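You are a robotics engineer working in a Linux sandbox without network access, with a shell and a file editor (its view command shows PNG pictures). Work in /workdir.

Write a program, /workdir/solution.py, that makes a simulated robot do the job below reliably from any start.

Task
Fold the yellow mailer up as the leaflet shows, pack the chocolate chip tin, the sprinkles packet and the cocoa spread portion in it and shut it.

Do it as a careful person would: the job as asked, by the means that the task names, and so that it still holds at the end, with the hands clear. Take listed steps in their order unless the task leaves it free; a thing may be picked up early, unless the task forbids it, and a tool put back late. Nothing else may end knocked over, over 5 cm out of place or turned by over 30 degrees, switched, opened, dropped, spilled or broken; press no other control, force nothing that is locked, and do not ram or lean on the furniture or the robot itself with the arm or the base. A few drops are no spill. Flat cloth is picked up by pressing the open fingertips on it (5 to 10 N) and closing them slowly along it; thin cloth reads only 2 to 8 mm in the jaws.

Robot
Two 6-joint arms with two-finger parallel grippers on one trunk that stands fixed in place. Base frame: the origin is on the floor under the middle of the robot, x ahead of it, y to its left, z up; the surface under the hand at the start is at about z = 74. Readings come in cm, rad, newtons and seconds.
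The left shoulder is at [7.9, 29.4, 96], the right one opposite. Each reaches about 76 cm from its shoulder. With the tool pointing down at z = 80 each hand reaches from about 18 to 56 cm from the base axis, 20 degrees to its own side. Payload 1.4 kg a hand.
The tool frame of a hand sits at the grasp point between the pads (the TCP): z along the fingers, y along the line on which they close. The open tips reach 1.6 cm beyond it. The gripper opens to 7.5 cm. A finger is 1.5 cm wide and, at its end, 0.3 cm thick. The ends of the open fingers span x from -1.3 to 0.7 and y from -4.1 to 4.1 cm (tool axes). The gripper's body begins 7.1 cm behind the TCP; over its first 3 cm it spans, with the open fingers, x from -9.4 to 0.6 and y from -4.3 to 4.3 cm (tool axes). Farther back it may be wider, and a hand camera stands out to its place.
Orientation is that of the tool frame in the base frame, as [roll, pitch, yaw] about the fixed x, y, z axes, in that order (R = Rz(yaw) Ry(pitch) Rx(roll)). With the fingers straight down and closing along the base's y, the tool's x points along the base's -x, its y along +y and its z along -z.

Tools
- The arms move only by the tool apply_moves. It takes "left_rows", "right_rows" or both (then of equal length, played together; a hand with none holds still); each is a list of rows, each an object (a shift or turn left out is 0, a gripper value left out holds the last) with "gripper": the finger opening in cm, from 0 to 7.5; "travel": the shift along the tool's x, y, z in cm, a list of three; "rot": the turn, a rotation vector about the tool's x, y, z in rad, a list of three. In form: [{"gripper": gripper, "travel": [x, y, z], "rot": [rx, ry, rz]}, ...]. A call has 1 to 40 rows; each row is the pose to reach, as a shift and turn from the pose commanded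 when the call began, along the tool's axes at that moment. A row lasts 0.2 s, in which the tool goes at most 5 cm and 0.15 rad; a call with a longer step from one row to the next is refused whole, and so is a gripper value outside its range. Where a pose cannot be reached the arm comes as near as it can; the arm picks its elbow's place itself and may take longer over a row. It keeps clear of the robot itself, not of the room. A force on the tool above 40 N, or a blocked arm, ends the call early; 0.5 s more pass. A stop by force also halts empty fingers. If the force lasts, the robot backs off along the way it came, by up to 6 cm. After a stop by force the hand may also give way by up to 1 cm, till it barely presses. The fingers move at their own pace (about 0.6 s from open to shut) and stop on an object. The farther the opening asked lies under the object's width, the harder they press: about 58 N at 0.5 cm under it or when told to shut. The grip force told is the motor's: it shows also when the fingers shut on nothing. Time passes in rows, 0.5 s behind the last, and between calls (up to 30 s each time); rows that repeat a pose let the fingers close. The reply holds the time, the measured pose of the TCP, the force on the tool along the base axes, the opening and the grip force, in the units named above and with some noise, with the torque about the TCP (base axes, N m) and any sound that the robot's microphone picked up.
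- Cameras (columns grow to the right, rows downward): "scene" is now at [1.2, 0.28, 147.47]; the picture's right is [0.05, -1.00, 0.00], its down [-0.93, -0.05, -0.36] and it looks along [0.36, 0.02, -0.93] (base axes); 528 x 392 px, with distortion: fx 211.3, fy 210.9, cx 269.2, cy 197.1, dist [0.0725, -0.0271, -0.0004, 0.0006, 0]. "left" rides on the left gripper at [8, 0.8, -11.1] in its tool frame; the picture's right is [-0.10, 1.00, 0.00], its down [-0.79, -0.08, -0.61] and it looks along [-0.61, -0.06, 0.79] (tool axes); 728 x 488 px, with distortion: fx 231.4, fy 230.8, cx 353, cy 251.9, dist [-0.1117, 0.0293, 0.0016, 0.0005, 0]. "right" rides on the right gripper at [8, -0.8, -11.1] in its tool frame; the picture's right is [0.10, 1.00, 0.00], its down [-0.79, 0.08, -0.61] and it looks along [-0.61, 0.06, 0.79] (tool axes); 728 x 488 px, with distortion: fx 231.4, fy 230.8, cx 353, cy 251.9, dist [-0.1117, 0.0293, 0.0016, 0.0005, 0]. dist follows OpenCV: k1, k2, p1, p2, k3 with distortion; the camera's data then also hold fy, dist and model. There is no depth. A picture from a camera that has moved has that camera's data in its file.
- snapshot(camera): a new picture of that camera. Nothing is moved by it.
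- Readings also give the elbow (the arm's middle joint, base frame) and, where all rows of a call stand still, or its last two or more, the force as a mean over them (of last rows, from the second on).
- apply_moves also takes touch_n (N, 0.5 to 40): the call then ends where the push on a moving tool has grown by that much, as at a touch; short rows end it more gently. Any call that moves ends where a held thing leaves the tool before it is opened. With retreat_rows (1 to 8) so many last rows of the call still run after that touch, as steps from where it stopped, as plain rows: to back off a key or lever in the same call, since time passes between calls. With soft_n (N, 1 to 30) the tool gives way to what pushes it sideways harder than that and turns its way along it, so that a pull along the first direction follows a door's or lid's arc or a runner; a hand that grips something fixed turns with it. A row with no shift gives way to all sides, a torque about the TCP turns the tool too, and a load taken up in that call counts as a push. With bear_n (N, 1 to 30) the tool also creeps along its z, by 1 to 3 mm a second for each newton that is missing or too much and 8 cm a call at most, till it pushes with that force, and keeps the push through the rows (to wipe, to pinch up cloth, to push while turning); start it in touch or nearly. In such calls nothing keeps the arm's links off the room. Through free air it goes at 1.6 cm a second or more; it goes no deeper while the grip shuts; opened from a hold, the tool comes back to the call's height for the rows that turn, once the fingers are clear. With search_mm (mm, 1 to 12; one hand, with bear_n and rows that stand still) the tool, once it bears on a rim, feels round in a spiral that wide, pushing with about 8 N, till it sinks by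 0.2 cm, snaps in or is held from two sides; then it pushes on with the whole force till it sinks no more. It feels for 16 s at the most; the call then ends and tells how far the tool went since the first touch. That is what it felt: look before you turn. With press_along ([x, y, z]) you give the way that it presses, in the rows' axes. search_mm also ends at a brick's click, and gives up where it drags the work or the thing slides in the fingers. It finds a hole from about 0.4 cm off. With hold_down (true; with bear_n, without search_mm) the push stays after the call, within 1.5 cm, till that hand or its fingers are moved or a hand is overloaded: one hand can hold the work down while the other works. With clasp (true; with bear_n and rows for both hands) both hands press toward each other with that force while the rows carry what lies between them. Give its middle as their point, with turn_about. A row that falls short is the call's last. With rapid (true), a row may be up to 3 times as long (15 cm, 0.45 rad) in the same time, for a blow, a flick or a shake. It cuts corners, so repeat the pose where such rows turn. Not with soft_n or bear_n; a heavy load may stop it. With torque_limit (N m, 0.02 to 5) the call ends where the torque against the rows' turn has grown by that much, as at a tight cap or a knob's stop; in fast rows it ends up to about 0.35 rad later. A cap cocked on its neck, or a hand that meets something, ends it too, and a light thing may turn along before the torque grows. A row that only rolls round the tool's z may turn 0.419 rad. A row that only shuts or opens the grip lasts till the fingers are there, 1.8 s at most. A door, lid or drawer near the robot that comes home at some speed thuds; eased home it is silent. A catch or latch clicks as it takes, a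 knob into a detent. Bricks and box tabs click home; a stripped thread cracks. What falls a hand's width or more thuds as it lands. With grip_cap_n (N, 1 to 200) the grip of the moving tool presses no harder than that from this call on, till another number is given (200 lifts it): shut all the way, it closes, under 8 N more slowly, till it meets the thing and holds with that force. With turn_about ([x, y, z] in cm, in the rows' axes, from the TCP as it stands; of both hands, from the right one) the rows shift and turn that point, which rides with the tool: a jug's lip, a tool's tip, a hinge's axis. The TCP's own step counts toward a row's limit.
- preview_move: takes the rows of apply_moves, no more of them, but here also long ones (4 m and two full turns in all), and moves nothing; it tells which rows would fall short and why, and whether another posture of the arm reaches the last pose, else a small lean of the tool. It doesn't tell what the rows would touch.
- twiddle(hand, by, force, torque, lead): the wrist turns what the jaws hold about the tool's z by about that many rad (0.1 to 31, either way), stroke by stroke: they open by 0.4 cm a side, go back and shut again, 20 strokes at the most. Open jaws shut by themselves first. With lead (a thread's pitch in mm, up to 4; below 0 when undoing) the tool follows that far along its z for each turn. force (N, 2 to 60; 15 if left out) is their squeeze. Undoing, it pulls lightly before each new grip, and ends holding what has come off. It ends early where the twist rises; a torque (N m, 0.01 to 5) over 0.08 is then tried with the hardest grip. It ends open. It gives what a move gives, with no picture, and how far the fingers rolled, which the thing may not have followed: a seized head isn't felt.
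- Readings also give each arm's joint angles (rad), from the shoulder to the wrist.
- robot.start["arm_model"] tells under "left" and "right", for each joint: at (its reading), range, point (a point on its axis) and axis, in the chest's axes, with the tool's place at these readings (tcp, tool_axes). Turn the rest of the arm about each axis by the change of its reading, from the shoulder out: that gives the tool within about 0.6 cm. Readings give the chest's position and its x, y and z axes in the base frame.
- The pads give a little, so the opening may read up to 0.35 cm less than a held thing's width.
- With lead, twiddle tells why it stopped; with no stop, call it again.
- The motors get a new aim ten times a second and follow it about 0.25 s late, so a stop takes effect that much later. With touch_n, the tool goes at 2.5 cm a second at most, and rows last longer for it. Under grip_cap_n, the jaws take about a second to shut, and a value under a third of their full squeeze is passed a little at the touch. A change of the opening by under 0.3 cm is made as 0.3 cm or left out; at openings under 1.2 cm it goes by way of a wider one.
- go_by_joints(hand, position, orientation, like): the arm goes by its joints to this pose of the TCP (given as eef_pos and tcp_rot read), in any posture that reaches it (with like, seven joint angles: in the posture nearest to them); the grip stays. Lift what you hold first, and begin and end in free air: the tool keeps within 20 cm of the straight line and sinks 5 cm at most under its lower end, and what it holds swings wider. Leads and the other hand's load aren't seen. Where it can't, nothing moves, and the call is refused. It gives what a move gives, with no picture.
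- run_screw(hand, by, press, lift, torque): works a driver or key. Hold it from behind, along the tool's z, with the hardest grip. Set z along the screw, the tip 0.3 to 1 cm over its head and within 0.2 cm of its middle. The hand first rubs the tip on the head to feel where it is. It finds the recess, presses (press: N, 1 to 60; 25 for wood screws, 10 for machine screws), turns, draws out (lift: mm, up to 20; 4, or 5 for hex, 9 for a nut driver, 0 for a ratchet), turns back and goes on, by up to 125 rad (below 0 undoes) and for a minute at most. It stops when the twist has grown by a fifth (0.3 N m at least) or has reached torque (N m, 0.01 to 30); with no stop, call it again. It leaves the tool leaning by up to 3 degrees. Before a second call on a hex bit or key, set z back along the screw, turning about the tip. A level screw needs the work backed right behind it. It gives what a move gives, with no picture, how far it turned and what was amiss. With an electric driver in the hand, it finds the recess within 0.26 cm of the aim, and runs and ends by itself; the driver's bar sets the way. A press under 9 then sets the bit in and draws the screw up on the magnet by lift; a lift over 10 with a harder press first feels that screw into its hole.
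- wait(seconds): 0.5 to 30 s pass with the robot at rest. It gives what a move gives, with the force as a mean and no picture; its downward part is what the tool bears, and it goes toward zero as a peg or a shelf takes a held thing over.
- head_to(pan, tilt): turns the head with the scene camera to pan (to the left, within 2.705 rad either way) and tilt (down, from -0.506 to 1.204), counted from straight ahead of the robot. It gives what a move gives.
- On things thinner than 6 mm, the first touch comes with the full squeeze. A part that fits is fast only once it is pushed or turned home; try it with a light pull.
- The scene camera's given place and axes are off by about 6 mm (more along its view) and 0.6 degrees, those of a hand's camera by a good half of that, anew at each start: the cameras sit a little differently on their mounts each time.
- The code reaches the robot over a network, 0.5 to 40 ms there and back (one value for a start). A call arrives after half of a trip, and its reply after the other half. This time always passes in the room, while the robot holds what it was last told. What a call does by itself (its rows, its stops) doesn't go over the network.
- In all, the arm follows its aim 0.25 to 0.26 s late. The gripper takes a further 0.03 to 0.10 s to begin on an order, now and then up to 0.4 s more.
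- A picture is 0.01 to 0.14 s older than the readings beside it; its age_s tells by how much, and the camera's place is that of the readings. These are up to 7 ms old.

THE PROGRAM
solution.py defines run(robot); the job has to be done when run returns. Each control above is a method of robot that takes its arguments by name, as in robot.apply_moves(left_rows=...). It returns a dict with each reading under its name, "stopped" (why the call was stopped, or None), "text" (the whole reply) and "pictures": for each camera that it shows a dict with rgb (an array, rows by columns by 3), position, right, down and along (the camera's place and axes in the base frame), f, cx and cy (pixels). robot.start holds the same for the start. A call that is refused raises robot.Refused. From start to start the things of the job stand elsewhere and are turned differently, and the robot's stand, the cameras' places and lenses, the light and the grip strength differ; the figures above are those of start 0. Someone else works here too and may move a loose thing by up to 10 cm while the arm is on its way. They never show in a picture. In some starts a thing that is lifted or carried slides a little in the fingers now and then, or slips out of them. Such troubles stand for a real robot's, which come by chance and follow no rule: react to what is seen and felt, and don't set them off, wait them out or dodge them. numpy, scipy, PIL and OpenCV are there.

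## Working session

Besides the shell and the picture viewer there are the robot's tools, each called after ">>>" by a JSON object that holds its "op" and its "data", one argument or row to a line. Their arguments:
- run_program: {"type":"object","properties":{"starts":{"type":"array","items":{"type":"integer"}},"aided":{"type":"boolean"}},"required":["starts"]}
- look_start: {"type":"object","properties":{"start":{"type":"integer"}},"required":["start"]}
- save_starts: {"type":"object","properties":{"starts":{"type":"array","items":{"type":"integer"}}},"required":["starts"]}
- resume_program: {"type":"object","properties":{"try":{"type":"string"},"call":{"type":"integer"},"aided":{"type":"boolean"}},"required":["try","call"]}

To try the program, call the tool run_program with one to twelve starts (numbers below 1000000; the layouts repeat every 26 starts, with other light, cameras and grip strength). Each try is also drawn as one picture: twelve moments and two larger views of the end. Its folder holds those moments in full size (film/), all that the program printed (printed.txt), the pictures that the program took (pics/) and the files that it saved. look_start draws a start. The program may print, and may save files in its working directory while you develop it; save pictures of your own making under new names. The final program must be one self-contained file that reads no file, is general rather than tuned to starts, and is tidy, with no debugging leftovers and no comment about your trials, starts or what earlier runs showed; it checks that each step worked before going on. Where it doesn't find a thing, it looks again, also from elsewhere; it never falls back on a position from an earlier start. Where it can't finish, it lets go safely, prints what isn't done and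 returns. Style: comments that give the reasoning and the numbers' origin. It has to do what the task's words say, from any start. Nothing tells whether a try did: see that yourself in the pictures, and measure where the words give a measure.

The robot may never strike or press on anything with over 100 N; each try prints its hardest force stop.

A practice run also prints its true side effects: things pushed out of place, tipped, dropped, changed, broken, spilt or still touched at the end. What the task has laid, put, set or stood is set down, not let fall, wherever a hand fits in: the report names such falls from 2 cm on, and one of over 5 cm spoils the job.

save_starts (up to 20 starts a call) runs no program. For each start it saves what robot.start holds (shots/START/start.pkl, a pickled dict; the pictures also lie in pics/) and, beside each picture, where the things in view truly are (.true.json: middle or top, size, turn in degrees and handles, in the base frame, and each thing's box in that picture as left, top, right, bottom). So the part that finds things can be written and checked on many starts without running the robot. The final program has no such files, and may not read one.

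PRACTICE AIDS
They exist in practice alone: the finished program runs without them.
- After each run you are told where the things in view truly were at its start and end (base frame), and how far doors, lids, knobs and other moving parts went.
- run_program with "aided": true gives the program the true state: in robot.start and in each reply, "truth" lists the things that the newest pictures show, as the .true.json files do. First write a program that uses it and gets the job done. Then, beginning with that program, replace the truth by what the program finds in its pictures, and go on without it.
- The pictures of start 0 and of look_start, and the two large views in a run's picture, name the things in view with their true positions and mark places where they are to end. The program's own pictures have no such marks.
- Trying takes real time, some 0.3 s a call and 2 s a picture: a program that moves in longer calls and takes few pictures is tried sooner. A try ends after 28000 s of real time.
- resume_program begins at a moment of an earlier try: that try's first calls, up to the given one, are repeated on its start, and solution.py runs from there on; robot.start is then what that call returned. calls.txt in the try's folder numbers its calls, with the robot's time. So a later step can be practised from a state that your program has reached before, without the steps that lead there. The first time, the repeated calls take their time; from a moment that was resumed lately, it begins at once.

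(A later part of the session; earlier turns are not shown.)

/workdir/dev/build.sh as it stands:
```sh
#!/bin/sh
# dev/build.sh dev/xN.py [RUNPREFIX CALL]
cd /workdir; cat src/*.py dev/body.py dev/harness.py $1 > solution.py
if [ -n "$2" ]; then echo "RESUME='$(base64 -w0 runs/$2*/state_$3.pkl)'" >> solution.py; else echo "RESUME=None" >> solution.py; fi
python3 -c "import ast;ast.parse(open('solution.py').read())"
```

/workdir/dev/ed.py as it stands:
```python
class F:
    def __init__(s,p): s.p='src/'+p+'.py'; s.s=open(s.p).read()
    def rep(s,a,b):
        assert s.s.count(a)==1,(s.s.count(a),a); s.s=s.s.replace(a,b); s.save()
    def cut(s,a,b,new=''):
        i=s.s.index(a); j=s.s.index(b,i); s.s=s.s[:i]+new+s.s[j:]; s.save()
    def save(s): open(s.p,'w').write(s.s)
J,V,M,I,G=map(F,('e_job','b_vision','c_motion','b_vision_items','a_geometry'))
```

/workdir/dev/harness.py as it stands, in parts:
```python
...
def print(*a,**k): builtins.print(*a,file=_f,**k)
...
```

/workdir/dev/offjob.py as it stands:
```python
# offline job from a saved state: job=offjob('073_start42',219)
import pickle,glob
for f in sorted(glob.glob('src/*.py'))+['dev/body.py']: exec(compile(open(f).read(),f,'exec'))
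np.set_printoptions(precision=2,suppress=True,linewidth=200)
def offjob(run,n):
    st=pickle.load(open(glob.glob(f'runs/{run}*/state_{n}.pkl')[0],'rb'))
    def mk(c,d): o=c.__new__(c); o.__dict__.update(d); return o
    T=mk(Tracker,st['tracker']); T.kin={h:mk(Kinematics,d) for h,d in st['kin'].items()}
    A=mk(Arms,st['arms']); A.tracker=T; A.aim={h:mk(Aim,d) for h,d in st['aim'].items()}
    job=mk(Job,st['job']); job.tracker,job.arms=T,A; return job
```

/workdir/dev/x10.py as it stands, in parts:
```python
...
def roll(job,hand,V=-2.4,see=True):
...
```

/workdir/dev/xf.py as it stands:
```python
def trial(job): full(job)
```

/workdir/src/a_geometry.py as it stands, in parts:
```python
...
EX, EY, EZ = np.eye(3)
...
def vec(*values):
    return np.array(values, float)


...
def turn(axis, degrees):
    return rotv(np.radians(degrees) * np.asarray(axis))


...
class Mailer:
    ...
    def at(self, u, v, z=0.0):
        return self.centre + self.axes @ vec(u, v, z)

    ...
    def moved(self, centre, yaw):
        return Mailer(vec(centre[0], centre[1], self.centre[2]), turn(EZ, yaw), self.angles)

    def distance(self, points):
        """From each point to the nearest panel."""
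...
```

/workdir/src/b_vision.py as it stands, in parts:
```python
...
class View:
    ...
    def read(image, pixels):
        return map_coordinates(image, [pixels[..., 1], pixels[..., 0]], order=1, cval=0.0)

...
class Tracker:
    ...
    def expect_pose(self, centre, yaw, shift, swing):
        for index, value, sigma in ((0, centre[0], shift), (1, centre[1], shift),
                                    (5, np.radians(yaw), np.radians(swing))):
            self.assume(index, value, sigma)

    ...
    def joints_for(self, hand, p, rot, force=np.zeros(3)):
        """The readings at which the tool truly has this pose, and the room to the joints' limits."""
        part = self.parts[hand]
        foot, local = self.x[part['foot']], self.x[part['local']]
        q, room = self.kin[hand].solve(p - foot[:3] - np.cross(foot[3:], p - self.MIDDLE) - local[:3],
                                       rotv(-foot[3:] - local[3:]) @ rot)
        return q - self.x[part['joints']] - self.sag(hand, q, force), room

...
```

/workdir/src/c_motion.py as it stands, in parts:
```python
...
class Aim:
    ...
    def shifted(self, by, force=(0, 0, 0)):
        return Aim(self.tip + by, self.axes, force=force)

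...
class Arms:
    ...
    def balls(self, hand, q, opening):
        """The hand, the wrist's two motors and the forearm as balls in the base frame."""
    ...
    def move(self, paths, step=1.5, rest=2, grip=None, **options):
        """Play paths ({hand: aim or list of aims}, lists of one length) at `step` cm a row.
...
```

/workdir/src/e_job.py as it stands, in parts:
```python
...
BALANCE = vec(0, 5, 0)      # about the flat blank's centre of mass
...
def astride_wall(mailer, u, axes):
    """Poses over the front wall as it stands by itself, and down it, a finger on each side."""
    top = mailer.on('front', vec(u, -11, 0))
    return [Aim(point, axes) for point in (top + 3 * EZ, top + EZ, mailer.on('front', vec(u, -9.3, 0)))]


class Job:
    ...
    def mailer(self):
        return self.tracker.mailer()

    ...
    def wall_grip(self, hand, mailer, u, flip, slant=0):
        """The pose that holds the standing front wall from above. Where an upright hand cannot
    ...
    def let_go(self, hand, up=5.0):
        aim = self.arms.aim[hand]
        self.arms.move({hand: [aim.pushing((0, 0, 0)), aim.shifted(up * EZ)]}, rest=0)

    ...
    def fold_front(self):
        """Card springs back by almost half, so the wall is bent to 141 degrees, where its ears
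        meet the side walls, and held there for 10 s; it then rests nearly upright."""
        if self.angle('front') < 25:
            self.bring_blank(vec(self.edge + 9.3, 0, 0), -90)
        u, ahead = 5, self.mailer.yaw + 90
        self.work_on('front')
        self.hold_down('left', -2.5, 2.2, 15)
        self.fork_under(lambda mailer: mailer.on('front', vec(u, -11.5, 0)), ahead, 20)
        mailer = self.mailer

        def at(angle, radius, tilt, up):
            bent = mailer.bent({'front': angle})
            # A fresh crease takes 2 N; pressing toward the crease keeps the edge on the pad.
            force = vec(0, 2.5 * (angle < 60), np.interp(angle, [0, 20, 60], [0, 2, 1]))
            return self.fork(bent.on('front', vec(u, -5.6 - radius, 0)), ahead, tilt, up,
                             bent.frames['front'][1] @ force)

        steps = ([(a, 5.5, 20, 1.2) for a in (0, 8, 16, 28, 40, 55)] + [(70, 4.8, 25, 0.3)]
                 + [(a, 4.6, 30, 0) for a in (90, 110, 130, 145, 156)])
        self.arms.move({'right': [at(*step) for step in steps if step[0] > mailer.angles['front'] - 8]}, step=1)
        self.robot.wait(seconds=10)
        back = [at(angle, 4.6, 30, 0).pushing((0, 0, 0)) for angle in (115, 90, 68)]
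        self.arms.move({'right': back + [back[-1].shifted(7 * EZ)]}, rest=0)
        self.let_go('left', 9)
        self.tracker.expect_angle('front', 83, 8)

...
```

```bash
cd /workdir && cat > /tmp/g2.py <<'E'
exec(open('dev/offjob.py').read())
import re
for s in (53,44,61):
    n=int(re.search(r'^5 #(\d+)',open(f'runs/073_start{s}/out.txt').read(),re.M).group(1))
    job=offjob(f'073_start{s}',n); m=job.mailer; print(s)
    centre,yaw,sense=vec(max(42,job.edge+5),0,0),-90,1
    swing=((sense*(yaw-m.yaw)+40)%360-40)*sense; begin=m.at(*BALANCE); shift=m.moved(centre,yaw).at(*BALANCE)-begin
    poses=[m.moved(begin+t*shift-turn(EZ,m.yaw+t*swing)@BALANCE,m.yaw+t*swing) for t in np.linspace(0,1,19)]
    for u in(5,8):
        for flip in(1,):
            path=[job.wall_grip('left',p,u,flip) for p in poses]+[None]; c=path.index(None); out=[]
            for a,mm in [(astride_wall(m,u,path[0].axes)[-1],m)]+list(zip(path[:c],poses))[:7]:
                P,R=job.arms.balls('left',job.tracker.joints_for('left',a.p,a.axes)[0],5); d=(mm.distance(P)-R)[25:]; i=d.argmin()
                out.append(f'{d.min():.1f}#{i} l{np.degrees(np.arccos(-a.axes[2,2])):.0f}{((P[25+i]-mm.centre)@mm.axes).round().astype(int)}')
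            print(' ',u,c,*out)
E
python3 /tmp/g2.py
```

```text
53
  5 17 -2.2#2 l30[ 0  2 20] -2.9#1 l30[ 0  4 16] -1.5#2 l20[ 0  2 20] -1.5#2 l20[ 0  2 20] -1.5#2 l20[ 0  2 20] 0.1#2 l15[ 0  0 21] 1.9#2 l10[ 0 -2 21] 5.5#2 l0[ 0 -6 21]
  8 17 0.5#2 l20[ 3 -1 21] -1.5#2 l20[ 3  2 20] 0.1#2 l15[ 3  0 21] 0.1#2 l15[ 3  0 21] 1.9#2 l10[ 3 -2 21] 3.7#2 l5[ 3 -4 21] 5.5#2 l0[ 3 -6 21] 5.5#2 l0[ 3 -6 21]
44
  5 17 1.0#2 l20[ 0  0 21] -1.0#2 l20[ 1  2 20] -1.0#2 l20[ 1  2 20] -1.0#2 l20[ 1  2 20] 0.7#2 l15[ 1  0 21] 0.7#2 l15[ 1  0 21] 4.2#2 l5[ 0 -4 21] 6.1#2 l0[ 0 -6 21]
  8 17 1.0#2 l20[ 3  0 21] -1.0#2 l20[ 4  2 20] 0.7#2 l15[ 4  0 21] 0.7#2 l15[ 4  0 21] 2.4#2 l10[ 4 -2 21] 6.1#2 l0[ 4 -6 21] 6.1#2 l0[ 3 -6 21] 6.1#2 l0[ 3 -6 21]
61
  5 17 -2.9#7 l15[ 3  3 19] -2.0#7 l15[ 3  5 18] -2.5#7 l15[ 4  5 18] -3.2#7 l15[ 5  4 19] -1.1#7 l10[ 6  2 20] 1.3#7 l5[ 6 -1 20] 3.9#7 l0[ 7 -3 21] 5.0#7 l0[ 7 -4 21]
  8 17 -3.0#7 l15[ 6  4 19] -1.9#7 l15[ 6  5 18] -2.7#7 l10[ 7  3 19] -2.1#7 l10[ 8  3 19] 0.3#7 l5[ 9  0 20] 2.9#7 l0[ 9 -2 21] 3.9#7 l0[10 -3 21] 5.1#7 l0[10 -4 21]
```

```bash
cd /workdir && cat > /tmp/e.py <<'E'
exec(open('dev/ed.py').read())
J.rep('''        self.let_go('left', 9)
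        for name, angle in outcome.items():''','''        # Out here only a hand that leans against the lid could take the front wall again, so the
        # finger that pins the blank draws it nearer. It then turns about the far side's middle.
        pin, pivot = self.arms.aim['left'], mailer.at(-12, 0)
        self.arms.move({'left': [pin.shifted(-x * EX, vec(-3, 0, -6)) for x in (0, 8)]}, rest=0)
        self.let_go('left', 9)
        self.tracker.expect_pose(pivot + turn(EZ, 15) @ (mailer.centre - pivot), mailer.yaw + 15, 1, 4)
        for name, angle in outcome.items():''')
E
python3 /tmp/e.py; python3 dev/mock.py 9 16 6; sh dev/build.sh dev/xf.py
```

```text
9 40 313 choc:45/2/5.0 >46,-41 spri:30/64/4.0 >46,-41 coco:45/-58/4.2 >46,41 s s s s choc:30/5/5.0 >45,0 spri:30/-15/4.0 >45,-5 coco:30/15/4.2 >45,5
16 24 294 choc:30/-1/5.0 >38,-41 spri:30/27/4.0 >38,-41 s s s s s choc:30/5/5.0 >42,0 spri:30/-15/4.0 >42,-5
6 35 282 choc:30/3/5.0 >40,-41 spri:30/13/4.0 >40,-41 s choc:30/5/5.0 >42,0 spri:30/-15/4.0 >42,-5
```

>>> {"op": "run_program", "data": {
  "starts": [52,54,55,56,57,59,60,63],
  "aided": true
}}

```text
start 52: the program ran to its end; ended at 718 s after 337 calls; force stops 0; side effects: none; picture: runs/081_start52/film.png
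truly, at the start (base frame, cm): yellow mailer middle [48.3, 9.7, 74.1], turned -168.0 degrees; chocolate chip tin middle [39.1, -17.9, 75.1], turned 157.0 degrees; yellow mailer inside top [48.4, 9.3, 74.2], turned -168.0 degrees; sprinkles packet middle [63.9, -23.0, 75.0], turned 111.0 degrees; cocoa spread portion middle [52.9, 41.4, 74.9], turned 156.0 degrees; yellow mailer right back ear middle [38.6, -1.1, 74.1], turned to 0.0 degrees (shut 90.0, open 0.0); yellow mailer right lid wing middle [41.3, -9.5, 74.1], turned to 0.0 degrees (shut 90.0, open 0.0); yellow mailer right inner wall middle [29.8, 5.6, 74.1], turned to -0.0 degrees (shut 90.0, open 0.0); yellow mailer right front ear middle [35.0, 15.4, 74.1], turned to -0.0 degrees (shut 90.0, open 0.0); yellow mailer right wall top middle [32.9, 6.3, 74.1], turned to -0.0 degrees (shut 90.0, open 0.0); yellow mailer right outer wall middle [36.0, 7.0, 74.1], turned to -0.0 degrees (shut 90.0, open 0.0); yellow mailer lid middle [52.0, -7.0, 74.1], turned to -0.0 degrees (shut 90.0, open 0.0); yellow mailer back wall middle [50.2, 1.3, 74.1], turned to -0.0 degrees (shut 90.0, open 0.0); yellow mailer front wall middle [46.5, 18.1, 74.1], turned to 0.0 degrees (shut 90.0, open 0.0); yellow mailer tuck flap middle [53.8, -15.0, 74.1], turned to -0.0 degrees (shut 90.0, open 0.0); yellow mailer left lid wing middle [62.8, -4.7, 74.1], turned to 0.0 degrees (shut 90.0, open 0.0)
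truly, at the end (base frame, cm): yellow mailer middle [42.0, 10.3, 74.1], turned -105.0 degrees; chocolate chip tin middle [45.6, -40.9, 75.1], turned 141.0 degrees; yellow mailer inside top [42.4, 10.2, 74.2], turned -105.0 degrees; sprinkles packet middle [56.6, -41.2, 75.0], turned 74.0 degrees; cocoa spread portion middle [52.9, 41.4, 74.9], turned 156.0 degrees; yellow mailer left wall top middle [44.3, 19.3, 80.1], turned to 83.5 degrees (shut 90.0, open 0.0); yellow mailer left lid wing middle [50.1, 19.5, 85.7], turned to 0.2 degrees (shut 90.0, open 0.0); yellow mailer left front ear middle [41.3, 20.1, 76.9], turned to 89.5 degrees (shut 90.0, open 0.0); yellow mailer left outer wall middle [44.4, 19.6, 77.1], turned to 89.6 degrees (shut 90.0, open 0.0); yellow mailer left inner wall middle [44.3, 19.1, 77.2], turned to 96.6 degrees (shut 90.0, open 0.0); yellow mailer left back ear middle [47.4, 18.5, 77.0], turned to 89.5 degrees (shut 90.0, open 0.0); spacer ring middle [38.8, 71.0, 75.1], turned -90.0 degrees; yellow mailer tuck flap middle [47.1, 8.9, 93.8], turned to 0.9 degrees (shut 90.0, open 0.0); yellow mailer front wall middle [36.6, 11.7, 77.1], turned to 90.2 degrees (shut 90.0, open 0.0); yellow mailer lid middle [47.4, 8.9, 85.6], turned to 2.7 degrees (shut 90.0, open 0.0); yellow mailer back wall middle [47.5, 8.8, 77.1], turned to 88.9 degrees (shut 90.0, open 0.0)
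truly, parts that move: yellow mailer right back ear turns from 90 (shut) to 0 (open) degrees: 0 at the start, -54.6 to 171.6 on the way, 89.9 at the end; yellow mailer right lid wing turns from 90 (shut) to 0 (open) degrees: 0 at the start, -0.4 to 0.2 on the way, -0.3 at the end; yellow mailer right inner wall turns from 90 (shut) to 0 (open) degrees: -0 at the start, -0 to 111.8 on the way, 61.7 at the end; yellow mailer right front ear turns from 90 (shut) to 0 (open) degrees: -0 at the start, -6.4 to 161.3 on the way, 89.1 at the end; yellow mailer right wall top turns from 90 (shut) to 0 (open) degrees: -0 at the start, -0.2 to 101.6 on the way, 51.7 at the end; yellow mailer right outer wall turns from 90 (shut) to 0 (open) degrees: -0 at the start, -0 to 90.4 on the way, 51.8 at the end; yellow mailer lid turns from 90 (shut) to 0 (open) degrees: -0 at the start, -2.9 to 12.8 on the way, 2.7 at the end; yellow mailer back wall turns from 90 (shut) to 0 (open) degrees: -0 at the start, -0.2 to 159.4 on the way, 88.9 at the end

start 54: the program ran to its end; ended at 613 s after 303 calls; force stops 0; side effects: none; picture: runs/081_start54/film.png
truly, at the start (base frame, cm): yellow mailer middle [42.1, -3.7, 74.1], turned -89.0 degrees; chocolate chip tin middle [38.4, -33.7, 75.1], turned -120.0 degrees; yellow mailer inside top [42.5, -3.7, 74.2], turned -89.0 degrees; sprinkles packet middle [56.4, -26.1, 75.0], turned -97.0 degrees; cocoa spread portion middle [38.7, 35.4, 74.9], turned 151.0 degrees; yellow mailer left front ear middle [33.3, 7.9, 74.1], turned to -0.0 degrees (shut 90.0, open 0.0); yellow mailer right front ear middle [33.9, -15.7, 74.1], turned to -0.0 degrees (shut 90.0, open 0.0); yellow mailer front wall middle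 [33.5, -3.9, 74.1], turned to 0.0 degrees (shut 90.0, open 0.0); yellow mailer right outer wall middle [42.4, -16.3, 74.1], turned to -0.0 degrees (shut 90.0, open 0.0); yellow mailer left outer wall middle [41.8, 8.9, 74.1], turned to -0.0 degrees (shut 90.0, open 0.0); yellow mailer right wall top middle [42.5, -19.5, 74.1], turned to 0.0 degrees (shut 90.0, open 0.0); yellow mailer left wall top middle [41.7, 12.1, 74.1], turned to 0.0 degrees (shut 90.0, open 0.0); yellow mailer right inner wall middle [42.5, -22.7, 74.1], turned to 0.0 degrees (shut 90.0, open 0.0); yellow mailer left inner wall middle [41.6, 15.3, 74.1], turned to 0.0 degrees (shut 90.0, open 0.0); yellow mailer right back ear middle [50.8, -15.3, 74.1], turned to 0.0 degrees (shut 90.0, open 0.0); yellow mailer left back ear middle [50.2, 8.3, 74.1], turned to 0.0 degrees (shut 90.0, open 0.0)
truly, at the end (base frame, cm): yellow mailer middle [41.4, 11.9, 74.1], turned -105.0 degrees; chocolate chip tin middle [45.8, -40.5, 75.1], turned -135.0 degrees; yellow mailer inside top [41.8, 11.8, 74.2], turned -105.0 degrees; sprinkles packet middle [35.7, -40.7, 75.0], turned -105.0 degrees; cocoa spread portion middle [47.9, 41.6, 74.9], turned 105.0 degrees; yellow mailer left wall top middle [43.8, 21.0, 80.1], turned to 81.7 degrees (shut 90.0, open 0.0); yellow mailer left front ear middle [40.8, 21.8, 77.0], turned to 89.5 degrees (shut 90.0, open 0.0); yellow mailer left lid wing middle [50.9, 20.8, 85.7], turned to 0.4 degrees (shut 90.0, open 0.0); spacer ring middle [33.8, 66.0, 75.1], turned -90.0 degrees; yellow mailer left outer wall middle [43.9, 21.2, 77.1], turned to 89.6 degrees (shut 90.0, open 0.0); yellow mailer left inner wall middle [43.8, 20.7, 77.2], turned to 97.6 degrees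 (shut 90.0, open 0.0); yellow mailer left back ear middle [47.2, 20.1, 77.2], turned to 89.5 degrees (shut 90.0, open 0.0); yellow mailer front wall middle [36.0, 13.4, 77.1], turned to 89.3 degrees (shut 90.0, open 0.0); yellow mailer tuck flap middle [49.0, 9.9, 93.6], turned to 0.9 degrees (shut 90.0, open 0.0); spacer ring middle [33.8, 73.5, 75.1], turned -90.0 degrees; yellow mailer lid middle [48.1, 10.2, 85.5], turned to -0.4 degrees (shut 90.0, open 0.0)
truly, parts that move: yellow mailer left front ear turns from 90 (shut) to 0 (open) degrees: -0 at the start, -8.8 to 153.7 on the way, 89.5 at the end; yellow mailer right front ear turns from 90 (shut) to 0 (open) degrees: -0 at the start, -8.8 to 159 on the way, 84 at the end; yellow mailer front wall turns from 90 (shut) to 0 (open) degrees: 0 at the start, 0 to 142.1 on the way, 89.3 at the end; yellow mailer right outer wall turns from 90 (shut) to 0 (open) degrees: -0 at the start, -0 to 0.7 on the way, 0.2 at the end; yellow mailer left outer wall turns from 90 (shut) to 0 (open) degrees: -0 at the start, -0 to 90.4 on the way, 89.6 at the end; yellow mailer right wall top turns from 90 (shut) to 0 (open) degrees: 0 at the start, -0.2 to 0.1 on the way, 0.1 at the end; yellow mailer left wall top turns from 90 (shut) to 0 (open) degrees: 0 at the start, -0.1 to 99 on the way, 81.7 at the end; yellow mailer right inner wall turns from 90 (shut) to 0 (open) degrees: 0 at the start, 0 to 0.3 on the way, 0.1 at the end

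start 55: the program ran to its end; ended at 687 s after 331 calls; force stops 0; side effects: none; picture: runs/081_start55/film.png
truly, at the start (base frame, cm): yellow mailer middle [47.0, 4.7, 74.1], turned -162.0 degrees; chocolate chip tin middle [40.0, -22.6, 75.1], turned -3.0 degrees; yellow mailer inside top [47.1, 4.3, 74.2], turned -162.0 degrees; sprinkles packet middle [68.5, -21.3, 75.0], turned 122.0 degrees; cocoa spread portion middle [43.8, 29.0, 74.9], turned -69.0 degrees; yellow mailer right back ear middle [38.4, -7.0, 74.1], turned to 0.0 degrees (shut 90.0, open 0.0); yellow mailer right lid wing middle [42.0, -15.1, 74.1], turned to 0.0 degrees (shut 90.0, open 0.0); yellow mailer right inner wall middle [29.0, -1.3, 74.1], turned to -0.0 degrees (shut 90.0, open 0.0); yellow mailer right front ear middle [33.1, 9.0, 74.1], turned to -0.0 degrees (shut 90.0, open 0.0); yellow mailer right wall top middle [32.0, -0.3, 74.1], turned to -0.0 degrees (shut 90.0, open 0.0); yellow mailer right outer wall middle [35.0, 0.7, 74.1], turned to -0.0 degrees (shut 90.0, open 0.0); yellow mailer front wall middle [44.3, 12.8, 74.1], turned to 0.0 degrees (shut 90.0, open 0.0); yellow mailer lid middle [52.4, -11.5, 74.1], turned to -0.0 degrees (shut 90.0, open 0.0); yellow mailer back wall middle [49.7, -3.5, 74.1], turned to -0.0 degrees (shut 90.0, open 0.0); yellow mailer tuck flap middle [55.0, -19.3, 74.1], turned to -0.0 degrees (shut 90.0, open 0.0); yellow mailer left front ear middle [55.5, 16.4, 74.1], turned to -0.0 degrees (shut 90.0, open 0.0)
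truly, at the end (base frame, cm): yellow mailer middle [42.5, 13.6, 74.1], turned -102.0 degrees; chocolate chip tin middle [46.3, -40.8, 75.1], turned -18.0 degrees; yellow mailer inside top [42.9, 13.5, 74.2], turned -102.0 degrees; sprinkles packet middle [56.7, -40.6, 75.0], turned 75.0 degrees; cocoa spread portion middle [46.4, 41.7, 74.9], turned -78.0 degrees; yellow mailer left wall top middle [44.5, 22.8, 80.1], turned to 93.0 degrees (shut 90.0, open 0.0); yellow mailer left front ear middle [41.4, 23.4, 76.9], turned to 89.5 degrees (shut 90.0, open 0.0); yellow mailer left lid wing middle [50.7, 23.1, 85.7], turned to 0.1 degrees (shut 90.0, open 0.0); yellow mailer left outer wall middle [44.5, 23.0, 77.1], turned to 89.6 degrees (shut 90.0, open 0.0); yellow mailer left inner wall middle [44.4, 22.5, 77.1], turned to 87.2 degrees (shut 90.0, open 0.0); yellow mailer left back ear middle [47.6, 22.1, 77.0], turned to 89.5 degrees (shut 90.0, open 0.0); yellow mailer front wall middle [37.0, 14.8, 77.1], turned to 90.2 degrees (shut 90.0, open 0.0); yellow mailer tuck flap middle [48.7, 12.3, 93.8], turned to 0.7 degrees (shut 90.0, open 0.0); yellow mailer lid middle [48.4, 12.3, 85.6], turned to -0.1 degrees (shut 90.0, open 0.0); spacer ring middle [38.8, 71.0, 75.1], turned -90.0 degrees; yellow mailer back wall middle [48.1, 12.4, 77.1], turned to 87.9 degrees (shut 90.0, open 0.0)
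truly, parts that move: yellow mailer right back ear turns from 90 (shut) to 0 (open) degrees: 0 at the start, -58.2 to 171.9 on the way, 89.5 at the end; yellow mailer right lid wing turns from 90 (shut) to 0 (open) degrees: 0 at the start, 0 to 0.9 on the way, 0.3 at the end; yellow mailer right inner wall turns from 90 (shut) to 0 (open) degrees: -0 at the start, -0 to 105.5 on the way, 105.5 at the end; yellow mailer right front ear turns from 90 (shut) to 0 (open) degrees: -0 at the start, -6.4 to 163.2 on the way, 89.8 at the end; yellow mailer right wall top turns from 90 (shut) to 0 (open) degrees: -0 at the start, -0.2 to 97.5 on the way, 73.3 at the end; yellow mailer right outer wall turns from 90 (shut) to 0 (open) degrees: -0 at the start, -0 to 90.4 on the way, 89.7 at the end; yellow mailer front wall turns from 90 (shut) to 0 (open) degrees: 0 at the start, 0 to 140.9 on the way, 90.2 at the end; yellow mailer lid turns from 90 (shut) to 0 (open) degrees: -0 at the start, -5.3 to 10.3 on the way, -0.1 at the end

start 56: the program ran to its end; ended at 619 s after 298 calls; force stops 0; side effects: none; picture: runs/081_start56/film.png
truly, at the start (base frame, cm): yellow mailer middle [42.9, 2.3, 74.1], turned -93.0 degrees; chocolate chip tin middle [49.0, -20.5, 75.1], turned -142.0 degrees; yellow mailer inside top [43.3, 2.3, 74.2], turned -93.0 degrees; sprinkles packet middle [42.1, -30.5, 75.0], turned 30.0 degrees; cocoa spread portion middle [40.4, 35.1, 74.9], turned -142.0 degrees; yellow mailer left front ear middle [35.1, 14.6, 74.1], turned to -0.0 degrees (shut 90.0, open 0.0); yellow mailer right inner wall middle [41.8, -16.7, 74.1], turned to 0.0 degrees (shut 90.0, open 0.0); yellow mailer right wall top middle [42.0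, -13.5, 74.1], turned to 0.0 degrees (shut 90.0, open 0.0); yellow mailer right front ear middle [33.8, -9.0, 74.1], turned to -0.0 degrees (shut 90.0, open 0.0); yellow mailer front wall middle [34.3, 2.8, 74.1], turned to 0.0 degrees (shut 90.0, open 0.0); yellow mailer right outer wall middle [42.2, -10.2, 74.1], turned to -0.0 degrees (shut 90.0, open 0.0); yellow mailer left outer wall middle [43.6, 14.9, 74.1], turned to -0.0 degrees (shut 90.0, open 0.0); yellow mailer left wall top middle [43.8, 18.1, 74.1], turned to 0.0 degrees (shut 90.0, open 0.0); yellow mailer left inner wall middle [44.0, 21.3, 74.1], turned to 0.0 degrees (shut 90.0, open 0.0); yellow mailer right back ear middle [50.7, -9.9, 74.1], turned to 0.0 degrees (shut 90.0, open 0.0); yellow mailer left back ear middle [52.0, 13.6, 74.1], turned to 0.0 degrees (shut 90.0, open 0.0)
truly, at the end (base frame, cm): yellow mailer middle [41.1, 9.2, 74.1], turned -105.0 degrees; chocolate chip tin middle [49.3, -41.0, 75.1], turned -156.0 degrees; yellow mailer inside top [41.5, 9.1, 74.2], turned -105.0 degrees; sprinkles packet middle [39.2, -40.9, 75.0], turned 76.0 degrees; cocoa spread portion middle [46.0, 41.1, 74.9], turned -76.0 degrees; yellow mailer left wall top middle [43.5, 18.3, 80.1], turned to 89.8 degrees (shut 90.0, open 0.0); yellow mailer left front ear middle [40.5, 19.0, 76.9], turned to 89.5 degrees (shut 90.0, open 0.0); yellow mailer left lid wing middle [49.8, 18.3, 85.7], turned to 0.1 degrees (shut 90.0, open 0.0); yellow mailer left outer wall middle [43.6, 18.5, 77.1], turned to 89.6 degrees (shut 90.0, open 0.0); yellow mailer left inner wall middle [43.4, 18.0, 77.2], turned to 90.5 degrees (shut 90.0, open 0.0); yellow mailer left back ear middle [46.6, 17.4, 77.0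], turned to 89.5 degrees (shut 90.0, open 0.0); spacer ring middle [33.8, 71.0, 75.1], turned -90.0 degrees; yellow mailer front wall middle [35.7, 10.6, 77.1], turned to 90.3 degrees (shut 90.0, open 0.0); yellow mailer tuck flap middle [47.3, 7.6, 93.7], turned to 0.7 degrees (shut 90.0, open 0.0); hand tracker middle [60.8, -60.5, 80.2], turned -90.0 degrees; yellow mailer lid middle [47.0, 7.6, 85.6], turned to -0.4 degrees (shut 90.0, open 0.0)
truly, parts that move: yellow mailer left front ear turns from 90 (shut) to 0 (open) degrees: -0 at the start, -9.1 to 148.2 on the way, 89.5 at the end; yellow mailer right inner wall turns from 90 (shut) to 0 (open) degrees: 0 at the start, 0 to 0.3 on the way, 0.1 at the end; yellow mailer right wall top turns from 90 (shut) to 0 (open) degrees: 0 at the start, -0.2 to 0 on the way, -0.1 at the end; yellow mailer right front ear turns from 90 (shut) to 0 (open) degrees: -0 at the start, -9.1 to 160.4 on the way, 83.3 at the end; yellow mailer front wall turns from 90 (shut) to 0 (open) degrees: 0 at the start, 0 to 142.3 on the way, 90.3 at the end; yellow mailer right outer wall turns from 90 (shut) to 0 (open) degrees: -0 at the start, -0 to 1.2 on the way, 0.2 at the end; yellow mailer left outer wall turns from 90 (shut) to 0 (open) degrees: -0 at the start, -0.1 to 90.5 on the way, 89.6 at the end; yellow mailer left wall top turns from 90 (shut) to 0 (open) degrees: 0 at the start, -0.2 to 100.8 on the way, 89.8 at the end

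start 57: the program ran to its end; ended at 943 s after 464 calls; force stops 0; side effects: none; picture: runs/081_start57/film.png
truly, at the start (base frame, cm): yellow mailer middle [45.2, -12.5, 74.1], turned -130.0 degrees; chocolate chip tin middle [40.0, -37.1, 75.1], turned -74.0 degrees; yellow mailer inside top [45.5, -12.8, 74.2], turned -130.0 degrees; sprinkles packet middle [47.2, -47.3, 75.0], turned 29.0 degrees; cocoa spread portion middle [56.8, 27.8, 74.9], turned -4.0 degrees; yellow mailer front wall middle [38.6, -7.0, 74.1], turned to 0.0 degrees (shut 90.0, open 0.0); yellow mailer right inner wall middle [33.0, -27.1, 74.1], turned to -0.0 degrees (shut 90.0, open 0.0); yellow mailer right front ear middle [31.1, -16.1, 74.1], turned to -0.0 degrees (shut 90.0, open 0.0); yellow mailer right wall top middle [35.0, -24.6, 74.1], turned to -0.0 degrees (shut 90.0, open 0.0); yellow mailer right outer wall middle [37.1, -22.2, 74.1], turned to -0.0 degrees (shut 90.0, open 0.0); yellow mailer left front ear middle [46.3, 2.0, 74.1], turned to -0.0 degrees (shut 90.0, open 0.0); yellow mailer right back ear middle [44.1, -27.0, 74.1], turned to 0.0 degrees (shut 90.0, open 0.0); yellow mailer left outer wall middle [53.3, -2.8, 74.1], turned to -0.0 degrees (shut 90.0, open 0.0); yellow mailer right lid wing middle [51.4, -32.0, 74.1], turned to 0.0 degrees (shut 90.0, open 0.0); yellow mailer left wall top middle [55.4, -0.4, 74.1], turned to 0.0 degrees (shut 90.0, open 0.0); yellow mailer back wall middle [51.8, -18.0, 74.1], turned to -0.0 degrees (shut 90.0, open 0.0)
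truly, at the end (base frame, cm): spacer ring middle [38.8, 61.0, 75.1], turned -90.0 degrees; spacer ring middle [38.8, 68.5, 75.1], turned -90.0 degrees; yellow mailer right wall top middle [40.6, -10.4, 80.1], turned to 82.3 degrees (shut 90.0, open 0.0); medium tier middle [51.3, 67.0, 75.5], turned -90.0 degrees; yellow mailer right outer wall middle [40.6, -10.6, 77.1], turned to 89.6 degrees (shut 90.0, open 0.0); yellow mailer right inner wall middle [40.7, -10.1, 77.2], turned to 97.0 degrees (shut 90.0, open 0.0); yellow mailer left wall top middle [42.5, 8.3, 80.1], turned to 89.1 degrees (shut 90.0, open 0.0); yellow mailer left outer wall middle [42.5, 8.5, 77.1], turned to 89.6 degrees (shut 90.0, open 0.0); yellow mailer left inner wall middle [42.4, 8.0, 77.2], turned to 90.3 degrees (shut 90.0, open 0.0); spacer ring middle [38.8, 76.0, 75.1], turned -90.0 degrees
truly, parts that move: yellow mailer front wall turns from 90 (shut) to 0 (open) degrees: 0 at the start, 0 to 140.6 on the way, 89.2 at the end; yellow mailer right inner wall turns from 90 (shut) to 0 (open) degrees: -0 at the start, -0 to 108.3 on the way, 97 at the end; yellow mailer right front ear turns from 90 (shut) to 0 (open) degrees: -0 at the start, -5.9 to 162.3 on the way, 89.5 at the end; yellow mailer right wall top turns from 90 (shut) to 0 (open) degrees: -0 at the start, -0.2 to 101.1 on the way, 82.3 at the end; yellow mailer right outer wall turns from 90 (shut) to 0 (open) degrees: -0 at the start, -0.1 to 90.4 on the way, 89.6 at the end; yellow mailer left front ear turns from 90 (shut) to 0 (open) degrees: -0 at the start, -5.9 to 158 on the way, 89.5 at the end; yellow mailer right back ear turns from 90 (shut) to 0 (open) degrees: 0 at the start, -50.2 to 166.3 on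 the way, 89.5 at the end; yellow mailer left outer wall turns from 90 (shut) to 0 (open) degrees: -0 at the start, -0.2 to 90.4 on the way, 89.6 at the end

start 59: the program ran to its end; ended at 987 s after 489 calls; force stops 0; side effects: none; picture: runs/081_start59/film.png
truly, at the start (base frame, cm): yellow mailer middle [45.1, 14.0, 74.1], turned -119.0 degrees; chocolate chip tin middle [36.2, -18.3, 75.1], turned 15.0 degrees; yellow mailer inside top [45.5, 13.8, 74.2], turned -119.0 degrees; sprinkles packet middle [33.4, -10.3, 75.0], turned 59.0 degrees; cocoa spread portion middle [43.9, 37.3, 74.9], turned 9.0 degrees; yellow mailer right inner wall middle [36.0, -2.7, 74.1], turned to 0.0 degrees (shut 90.0, open 0.0); yellow mailer front wall middle [37.6, 18.1, 74.1], turned to 0.0 degrees (shut 90.0, open 0.0); yellow mailer right wall top middle [37.5, 0.1, 74.1], turned to 0.0 degrees (shut 90.0, open 0.0); yellow mailer right front ear middle [32.0, 7.7, 74.1], turned to 0.0 degrees (shut 90.0, open 0.0); yellow mailer right outer wall middle [39.1, 2.9, 74.1], turned to 0.0 degrees (shut 90.0, open 0.0); yellow mailer left front ear middle [43.4, 28.4, 74.1], turned to 0.0 degrees (shut 90.0, open 0.0); yellow mailer right back ear middle [46.9, -0.4, 74.1], turned to -0.0 degrees (shut 90.0, open 0.0); yellow mailer left outer wall middle [51.2, 25.0, 74.1], turned to -0.0 degrees (shut 90.0, open 0.0); yellow mailer back wall middle [52.7, 9.8, 74.1], turned to 0.0 degrees (shut 90.0, open 0.0); yellow mailer left wall top middle [52.7, 27.9, 74.1], turned to 0.0 degrees (shut 90.0, open 0.0); yellow mailer right lid wing middle [55.0, -4.0, 74.1], turned to 0.0 degrees (shut 90.0, open 0.0)
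truly, at the end (base frame, cm): hand tracker middle [60.8, -55.5, 80.2], turned -90.0 degrees; yellow mailer left wall top middle [42.9, 10.8, 80.1], turned to 90.5 degrees (shut 90.0, open 0.0); red tracker dock middle [60.8, -55.5, 76.9], turned -90.0 degrees; yellow mailer left outer wall middle [43.0, 11.0, 77.1], turned to 89.6 degrees (shut 90.0, open 0.0); yellow mailer left inner wall middle [42.9, 10.6, 77.1], turned to 89.4 degrees (shut 90.0, open 0.0); yellow mailer right wall top middle [41.1, -7.8, 80.1], turned to 79.7 degrees (shut 90.0, open 0.0); yellow mailer left lid wing middle [42.8, 10.0, 77.7], turned to 96.3 degrees (shut 90.0, open 0.0); spacer ring middle [33.8, 76.0, 75.1], turned -90.0 degrees; yellow mailer right outer wall middle [41.1, -8.1, 77.1], turned to 89.6 degrees (shut 90.0, open 0.0); yellow mailer right inner wall middle [41.2, -7.6, 77.2], turned to 100.2 degrees (shut 90.0, open 0.0); hand tracker middle [60.8, -67.5, 80.2], turned -90.0 degrees; yellow tracker dock middle [60.8, -67.5, 76.9], turned -90.0 degrees
truly, parts that move: yellow mailer right inner wall turns from 90 (shut) to 0 (open) degrees: 0 at the start, 0 to 108 on the way, 100.2 at the end; yellow mailer front wall turns from 90 (shut) to 0 (open) degrees: 0 at the start, 0 to 142.3 on the way, 89.2 at the end; yellow mailer right wall top turns from 90 (shut) to 0 (open) degrees: 0 at the start, -0.2 to 101.6 on the way, 79.7 at the end; yellow mailer right front ear turns from 90 (shut) to 0 (open) degrees: 0 at the start, -9.2 to 158.3 on the way, 89.5 at the end; yellow mailer right outer wall turns from 90 (shut) to 0 (open) degrees: 0 at the start, 0 to 90.4 on the way, 89.6 at the end; yellow mailer left front ear turns from 90 (shut) to 0 (open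) degrees: 0 at the start, -9.2 to 158.9 on the way, 89.5 at the end; yellow mailer right back ear turns from 90 (shut) to 0 (open) degrees: -0 at the start, -48.7 to 168.7 on the way, 89.5 at the end; yellow mailer left outer wall turns from 90 (shut) to 0 (open) degrees: -0 at the start, -0.2 to 90.4 on the way, 89.6 at the end

start 60: the program ran to its end; ended at 175 s after 96 calls; force stops 0; side effects: none; picture: runs/081_start60/film.png
truly, at the start (base frame, cm): yellow mailer middle [39.4, 11.4, 74.1], turned -107.0 degrees; chocolate chip tin middle [44.9, -18.3, 75.1], turned -42.0 degrees; yellow mailer inside top [39.7, 11.2, 74.2], turned -107.0 degrees; sprinkles packet middle [63.8, -24.7, 75.0], turned 116.0 degrees; cocoa spread portion middle [42.9, 41.3, 74.9], turned -165.0 degrees; yellow mailer front wall middle [31.2, 13.8, 74.1], turned to 0.0 degrees (shut 90.0, open 0.0); yellow mailer left front ear middle [34.7, 25.1, 74.1], turned to -0.0 degrees (shut 90.0, open 0.0); yellow mailer right front ear middle [27.9, 2.5, 74.1], turned to -0.0 degrees (shut 90.0, open 0.0); yellow mailer left outer wall middle [43.0, 23.4, 74.1], turned to -0.0 degrees (shut 90.0, open 0.0); yellow mailer left wall top middle [43.9, 26.5, 74.1], turned to 0.0 degrees (shut 90.0, open 0.0); yellow mailer right outer wall middle [35.7, -0.7, 74.1], turned to -0.0 degrees (shut 90.0, open 0.0); yellow mailer left inner wall middle [44.8, 29.6, 74.1], turned to 0.0 degrees (shut 90.0, open 0.0); yellow mailer back wall middle [47.6, 8.9, 74.1], turned to -0.0 degrees (shut 90.0, open 0.0); yellow mailer right wall top middle [34.8, -3.8, 74.1], turned to 0.0 degrees (shut 90.0, open 0.0); yellow mailer left back ear middle [50.8, 20.2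, 74.1], turned to 0.0 degrees (shut 90.0, open 0.0); yellow mailer right inner wall middle [33.9, -6.8, 74.1], turned to 0.0 degrees (shut 90.0, open 0.0)
truly, at the end (base frame, cm): yellow mailer middle [33.9, 4.0, 74.1], turned -93.0 degrees; chocolate chip tin middle [46.8, -41.2, 75.1], turned -58.0 degrees; yellow mailer inside top [34.3, 4.0, 74.2], turned -93.0 degrees; sprinkles packet middle [36.6, -41.4, 75.0], turned 75.0 degrees; cocoa spread portion middle [42.9, 41.3, 74.9], turned -165.0 degrees; yellow mailer left inner wall middle [35.0, 23.0, 74.1], turned to 0.1 degrees (shut 90.0, open 0.0); yellow mailer left wall top middle [34.8, 19.8, 74.1], turned to -0.0 degrees (shut 90.0, open 0.0); yellow mailer left outer wall middle [34.7, 16.6, 74.1], turned to 0.0 degrees (shut 90.0, open 0.0); yellow mailer left front ear middle [26.2, 16.3, 74.1], turned to 0.0 degrees (shut 90.0, open 0.0); hand tracker middle [60.8, -55.5, 80.2], turned -90.0 degrees; yellow mailer right inner wall middle [32.8, -15.0, 74.1], turned to 0.0 degrees (shut 90.0, open 0.0); yellow mailer left back ear middle [43.0, 15.3, 74.1], turned to 0.0 degrees (shut 90.0, open 0.0); red tracker dock middle [60.8, -55.5, 76.9], turned -90.0 degrees; yellow mailer right wall top middle [33.0, -11.8, 74.1], turned to -0.0 degrees (shut 90.0, open 0.0); spacer ring middle [33.8, 76.0, 75.1], turned -90.0 degrees; yellow mailer right outer wall middle [33.2, -8.6, 74.1], turned to 0.0 degrees (shut 90.0, open 0.0)
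truly, parts that move: yellow mailer front wall turns from 90 (shut) to 0 (open) degrees: 0 at the start, 0 to 0 on the way, 0 at the end; yellow mailer left front ear turns from 90 (shut) to 0 (open) degrees: -0 at the start, -0 to -0 on the way, 0 at the end; yellow mailer right front ear turns from 90 (shut) to 0 (open) degrees: -0 at the start, -0 to -0 on the way, 0 at the end; yellow mailer left outer wall turns from 90 (shut) to 0 (open) degrees: -0 at the start, -0 to -0 on the way, 0 at the end; yellow mailer left wall top turns from 90 (shut) to 0 (open) degrees: 0 at the start, 0 to 0 on the way, -0 at the end; yellow mailer right outer wall turns from 90 (shut) to 0 (open) degrees: -0 at the start, -0 to -0 on the way, 0 at the end; yellow mailer left inner wall turns from 90 (shut) to 0 (open) degrees: 0 at the start, 0 to 0.1 on the way, 0.1 at the end; yellow mailer back wall turns from 90 (shut) to 0 (open) degrees: -0 at the start, -0 to -0 on the way, -0 at the end

start 63: the program ran to its end; ended at 648 s after 303 calls; force stops 0; side effects: none; picture: runs/081_start63/film.png
truly, at the start (base frame, cm): yellow mailer middle [45.4, 17.1, 74.1], turned -149.0 degrees; chocolate chip tin middle [44.7, -16.3, 75.1], turned 58.0 degrees; yellow mailer inside top [45.6, 16.8, 74.2], turned -149.0 degrees; sprinkles packet middle [36.0, -6.3, 75.0], turned 112.0 degrees; cocoa spread portion middle [44.6, 41.9, 74.9], turned 153.0 degrees; yellow mailer right inner wall middle [29.1, 7.5, 74.1], turned to -0.0 degrees (shut 90.0, open 0.0); yellow mailer right wall top middle [31.8, 9.1, 74.1], turned to -0.0 degrees (shut 90.0, open 0.0); yellow mailer right back ear middle [39.6, 3.9, 74.1], turned to 0.0 degrees (shut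 90.0, open 0.0); yellow mailer right outer wall middle [34.6, 10.7, 74.1], turned to -0.0 degrees (shut 90.0, open 0.0); yellow mailer right lid wing middle [44.7, -3.3, 74.1], turned to 0.0 degrees (shut 90.0, open 0.0); yellow mailer right front ear middle [31.0, 18.4, 74.1], turned to -0.0 degrees (shut 90.0, open 0.0); yellow mailer front wall middle [41.1, 24.5, 74.1], turned to 0.0 degrees (shut 90.0, open 0.0); yellow mailer back wall middle [49.8, 9.7, 74.1], turned to -0.0 degrees (shut 90.0, open 0.0); yellow mailer lid middle [54.1, 2.4, 74.1], turned to -0.0 degrees (shut 90.0, open 0.0); yellow mailer left front ear middle [51.3, 30.4, 74.1], turned to -0.0 degrees (shut 90.0, open 0.0); yellow mailer tuck flap middle [58.3, -4.6, 74.1], turned to -0.0 degrees (shut 90.0, open 0.0)
truly, at the end (base frame, cm): yellow mailer middle [41.5, -0.3, 74.1], turned -97.0 degrees; chocolate chip tin middle [46.7, -41.5, 75.1], turned 44.0 degrees; yellow mailer inside top [41.9, -0.3, 74.2], turned -97.0 degrees; sprinkles packet middle [57.7, -41.8, 75.0], turned 75.0 degrees; cocoa spread portion middle [44.6, 41.9, 74.9], turned 153.0 degrees; yellow mailer right wall top middle [40.0, -13.4, 79.1], turned to 50.7 degrees (shut 90.0, open 0.0); yellow mailer right lid wing middle [46.2, -11.9, 85.7], turned to -0.6 degrees (shut 90.0, open 0.0); yellow mailer right inner wall middle [40.3, -10.5, 80.0], turned to 62.7 degrees (shut 90.0, open 0.0); yellow mailer right outer wall middle [40.2, -11.6, 76.5], turned to 51.8 degrees (shut 90.0, open 0.0); yellow mailer left lid wing middle [48.7, 10.0, 85.7], turned to 0.3 degrees (shut 90.0, open 0.0); yellow mailer left wall top middle [42.6, 9.0, 80.1], turned to 89.8 degrees (shut 90.0, open 0.0); yellow mailer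 right front ear middle [37.3, -9.2, 76.9], turned to 89.1 degrees (shut 90.0, open 0.0); yellow mailer right back ear middle [43.6, -9.9, 77.0], turned to 89.8 degrees (shut 90.0, open 0.0); hand tracker middle [65.8, -55.5, 80.2], turned -90.0 degrees; yellow mailer left outer wall middle [42.6, 9.3, 77.1], turned to 89.6 degrees (shut 90.0, open 0.0); yellow mailer left inner wall middle [42.5, 8.8, 77.2], turned to 90.3 degrees (shut 90.0, open 0.0)
truly, parts that move: yellow mailer right inner wall turns from 90 (shut) to 0 (open) degrees: -0 at the start, -0 to 108.6 on the way, 62.7 at the end; yellow mailer right wall top turns from 90 (shut) to 0 (open) degrees: -0 at the start, -0.2 to 93.7 on the way, 50.7 at the end; yellow mailer right back ear turns from 90 (shut) to 0 (open) degrees: 0 at the start, -53.4 to 167.6 on the way, 89.8 at the end; yellow mailer right outer wall turns from 90 (shut) to 0 (open) degrees: -0 at the start, -0.1 to 90.4 on the way, 51.8 at the end; yellow mailer right lid wing turns from 90 (shut) to 0 (open) degrees: 0 at the start, -0.7 to 0.2 on the way, -0.6 at the end; yellow mailer right front ear turns from 90 (shut) to 0 (open) degrees: -0 at the start, -8.6 to 157.8 on the way, 89.1 at the end; yellow mailer front wall turns from 90 (shut) to 0 (open) degrees: 0 at the start, 0 to 142 on the way, 90.2 at the end; yellow mailer back wall turns from 90 (shut) to 0 (open) degrees: -0 at the start, -0.2 to 159.1 on the way, 87.9 at the end
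```

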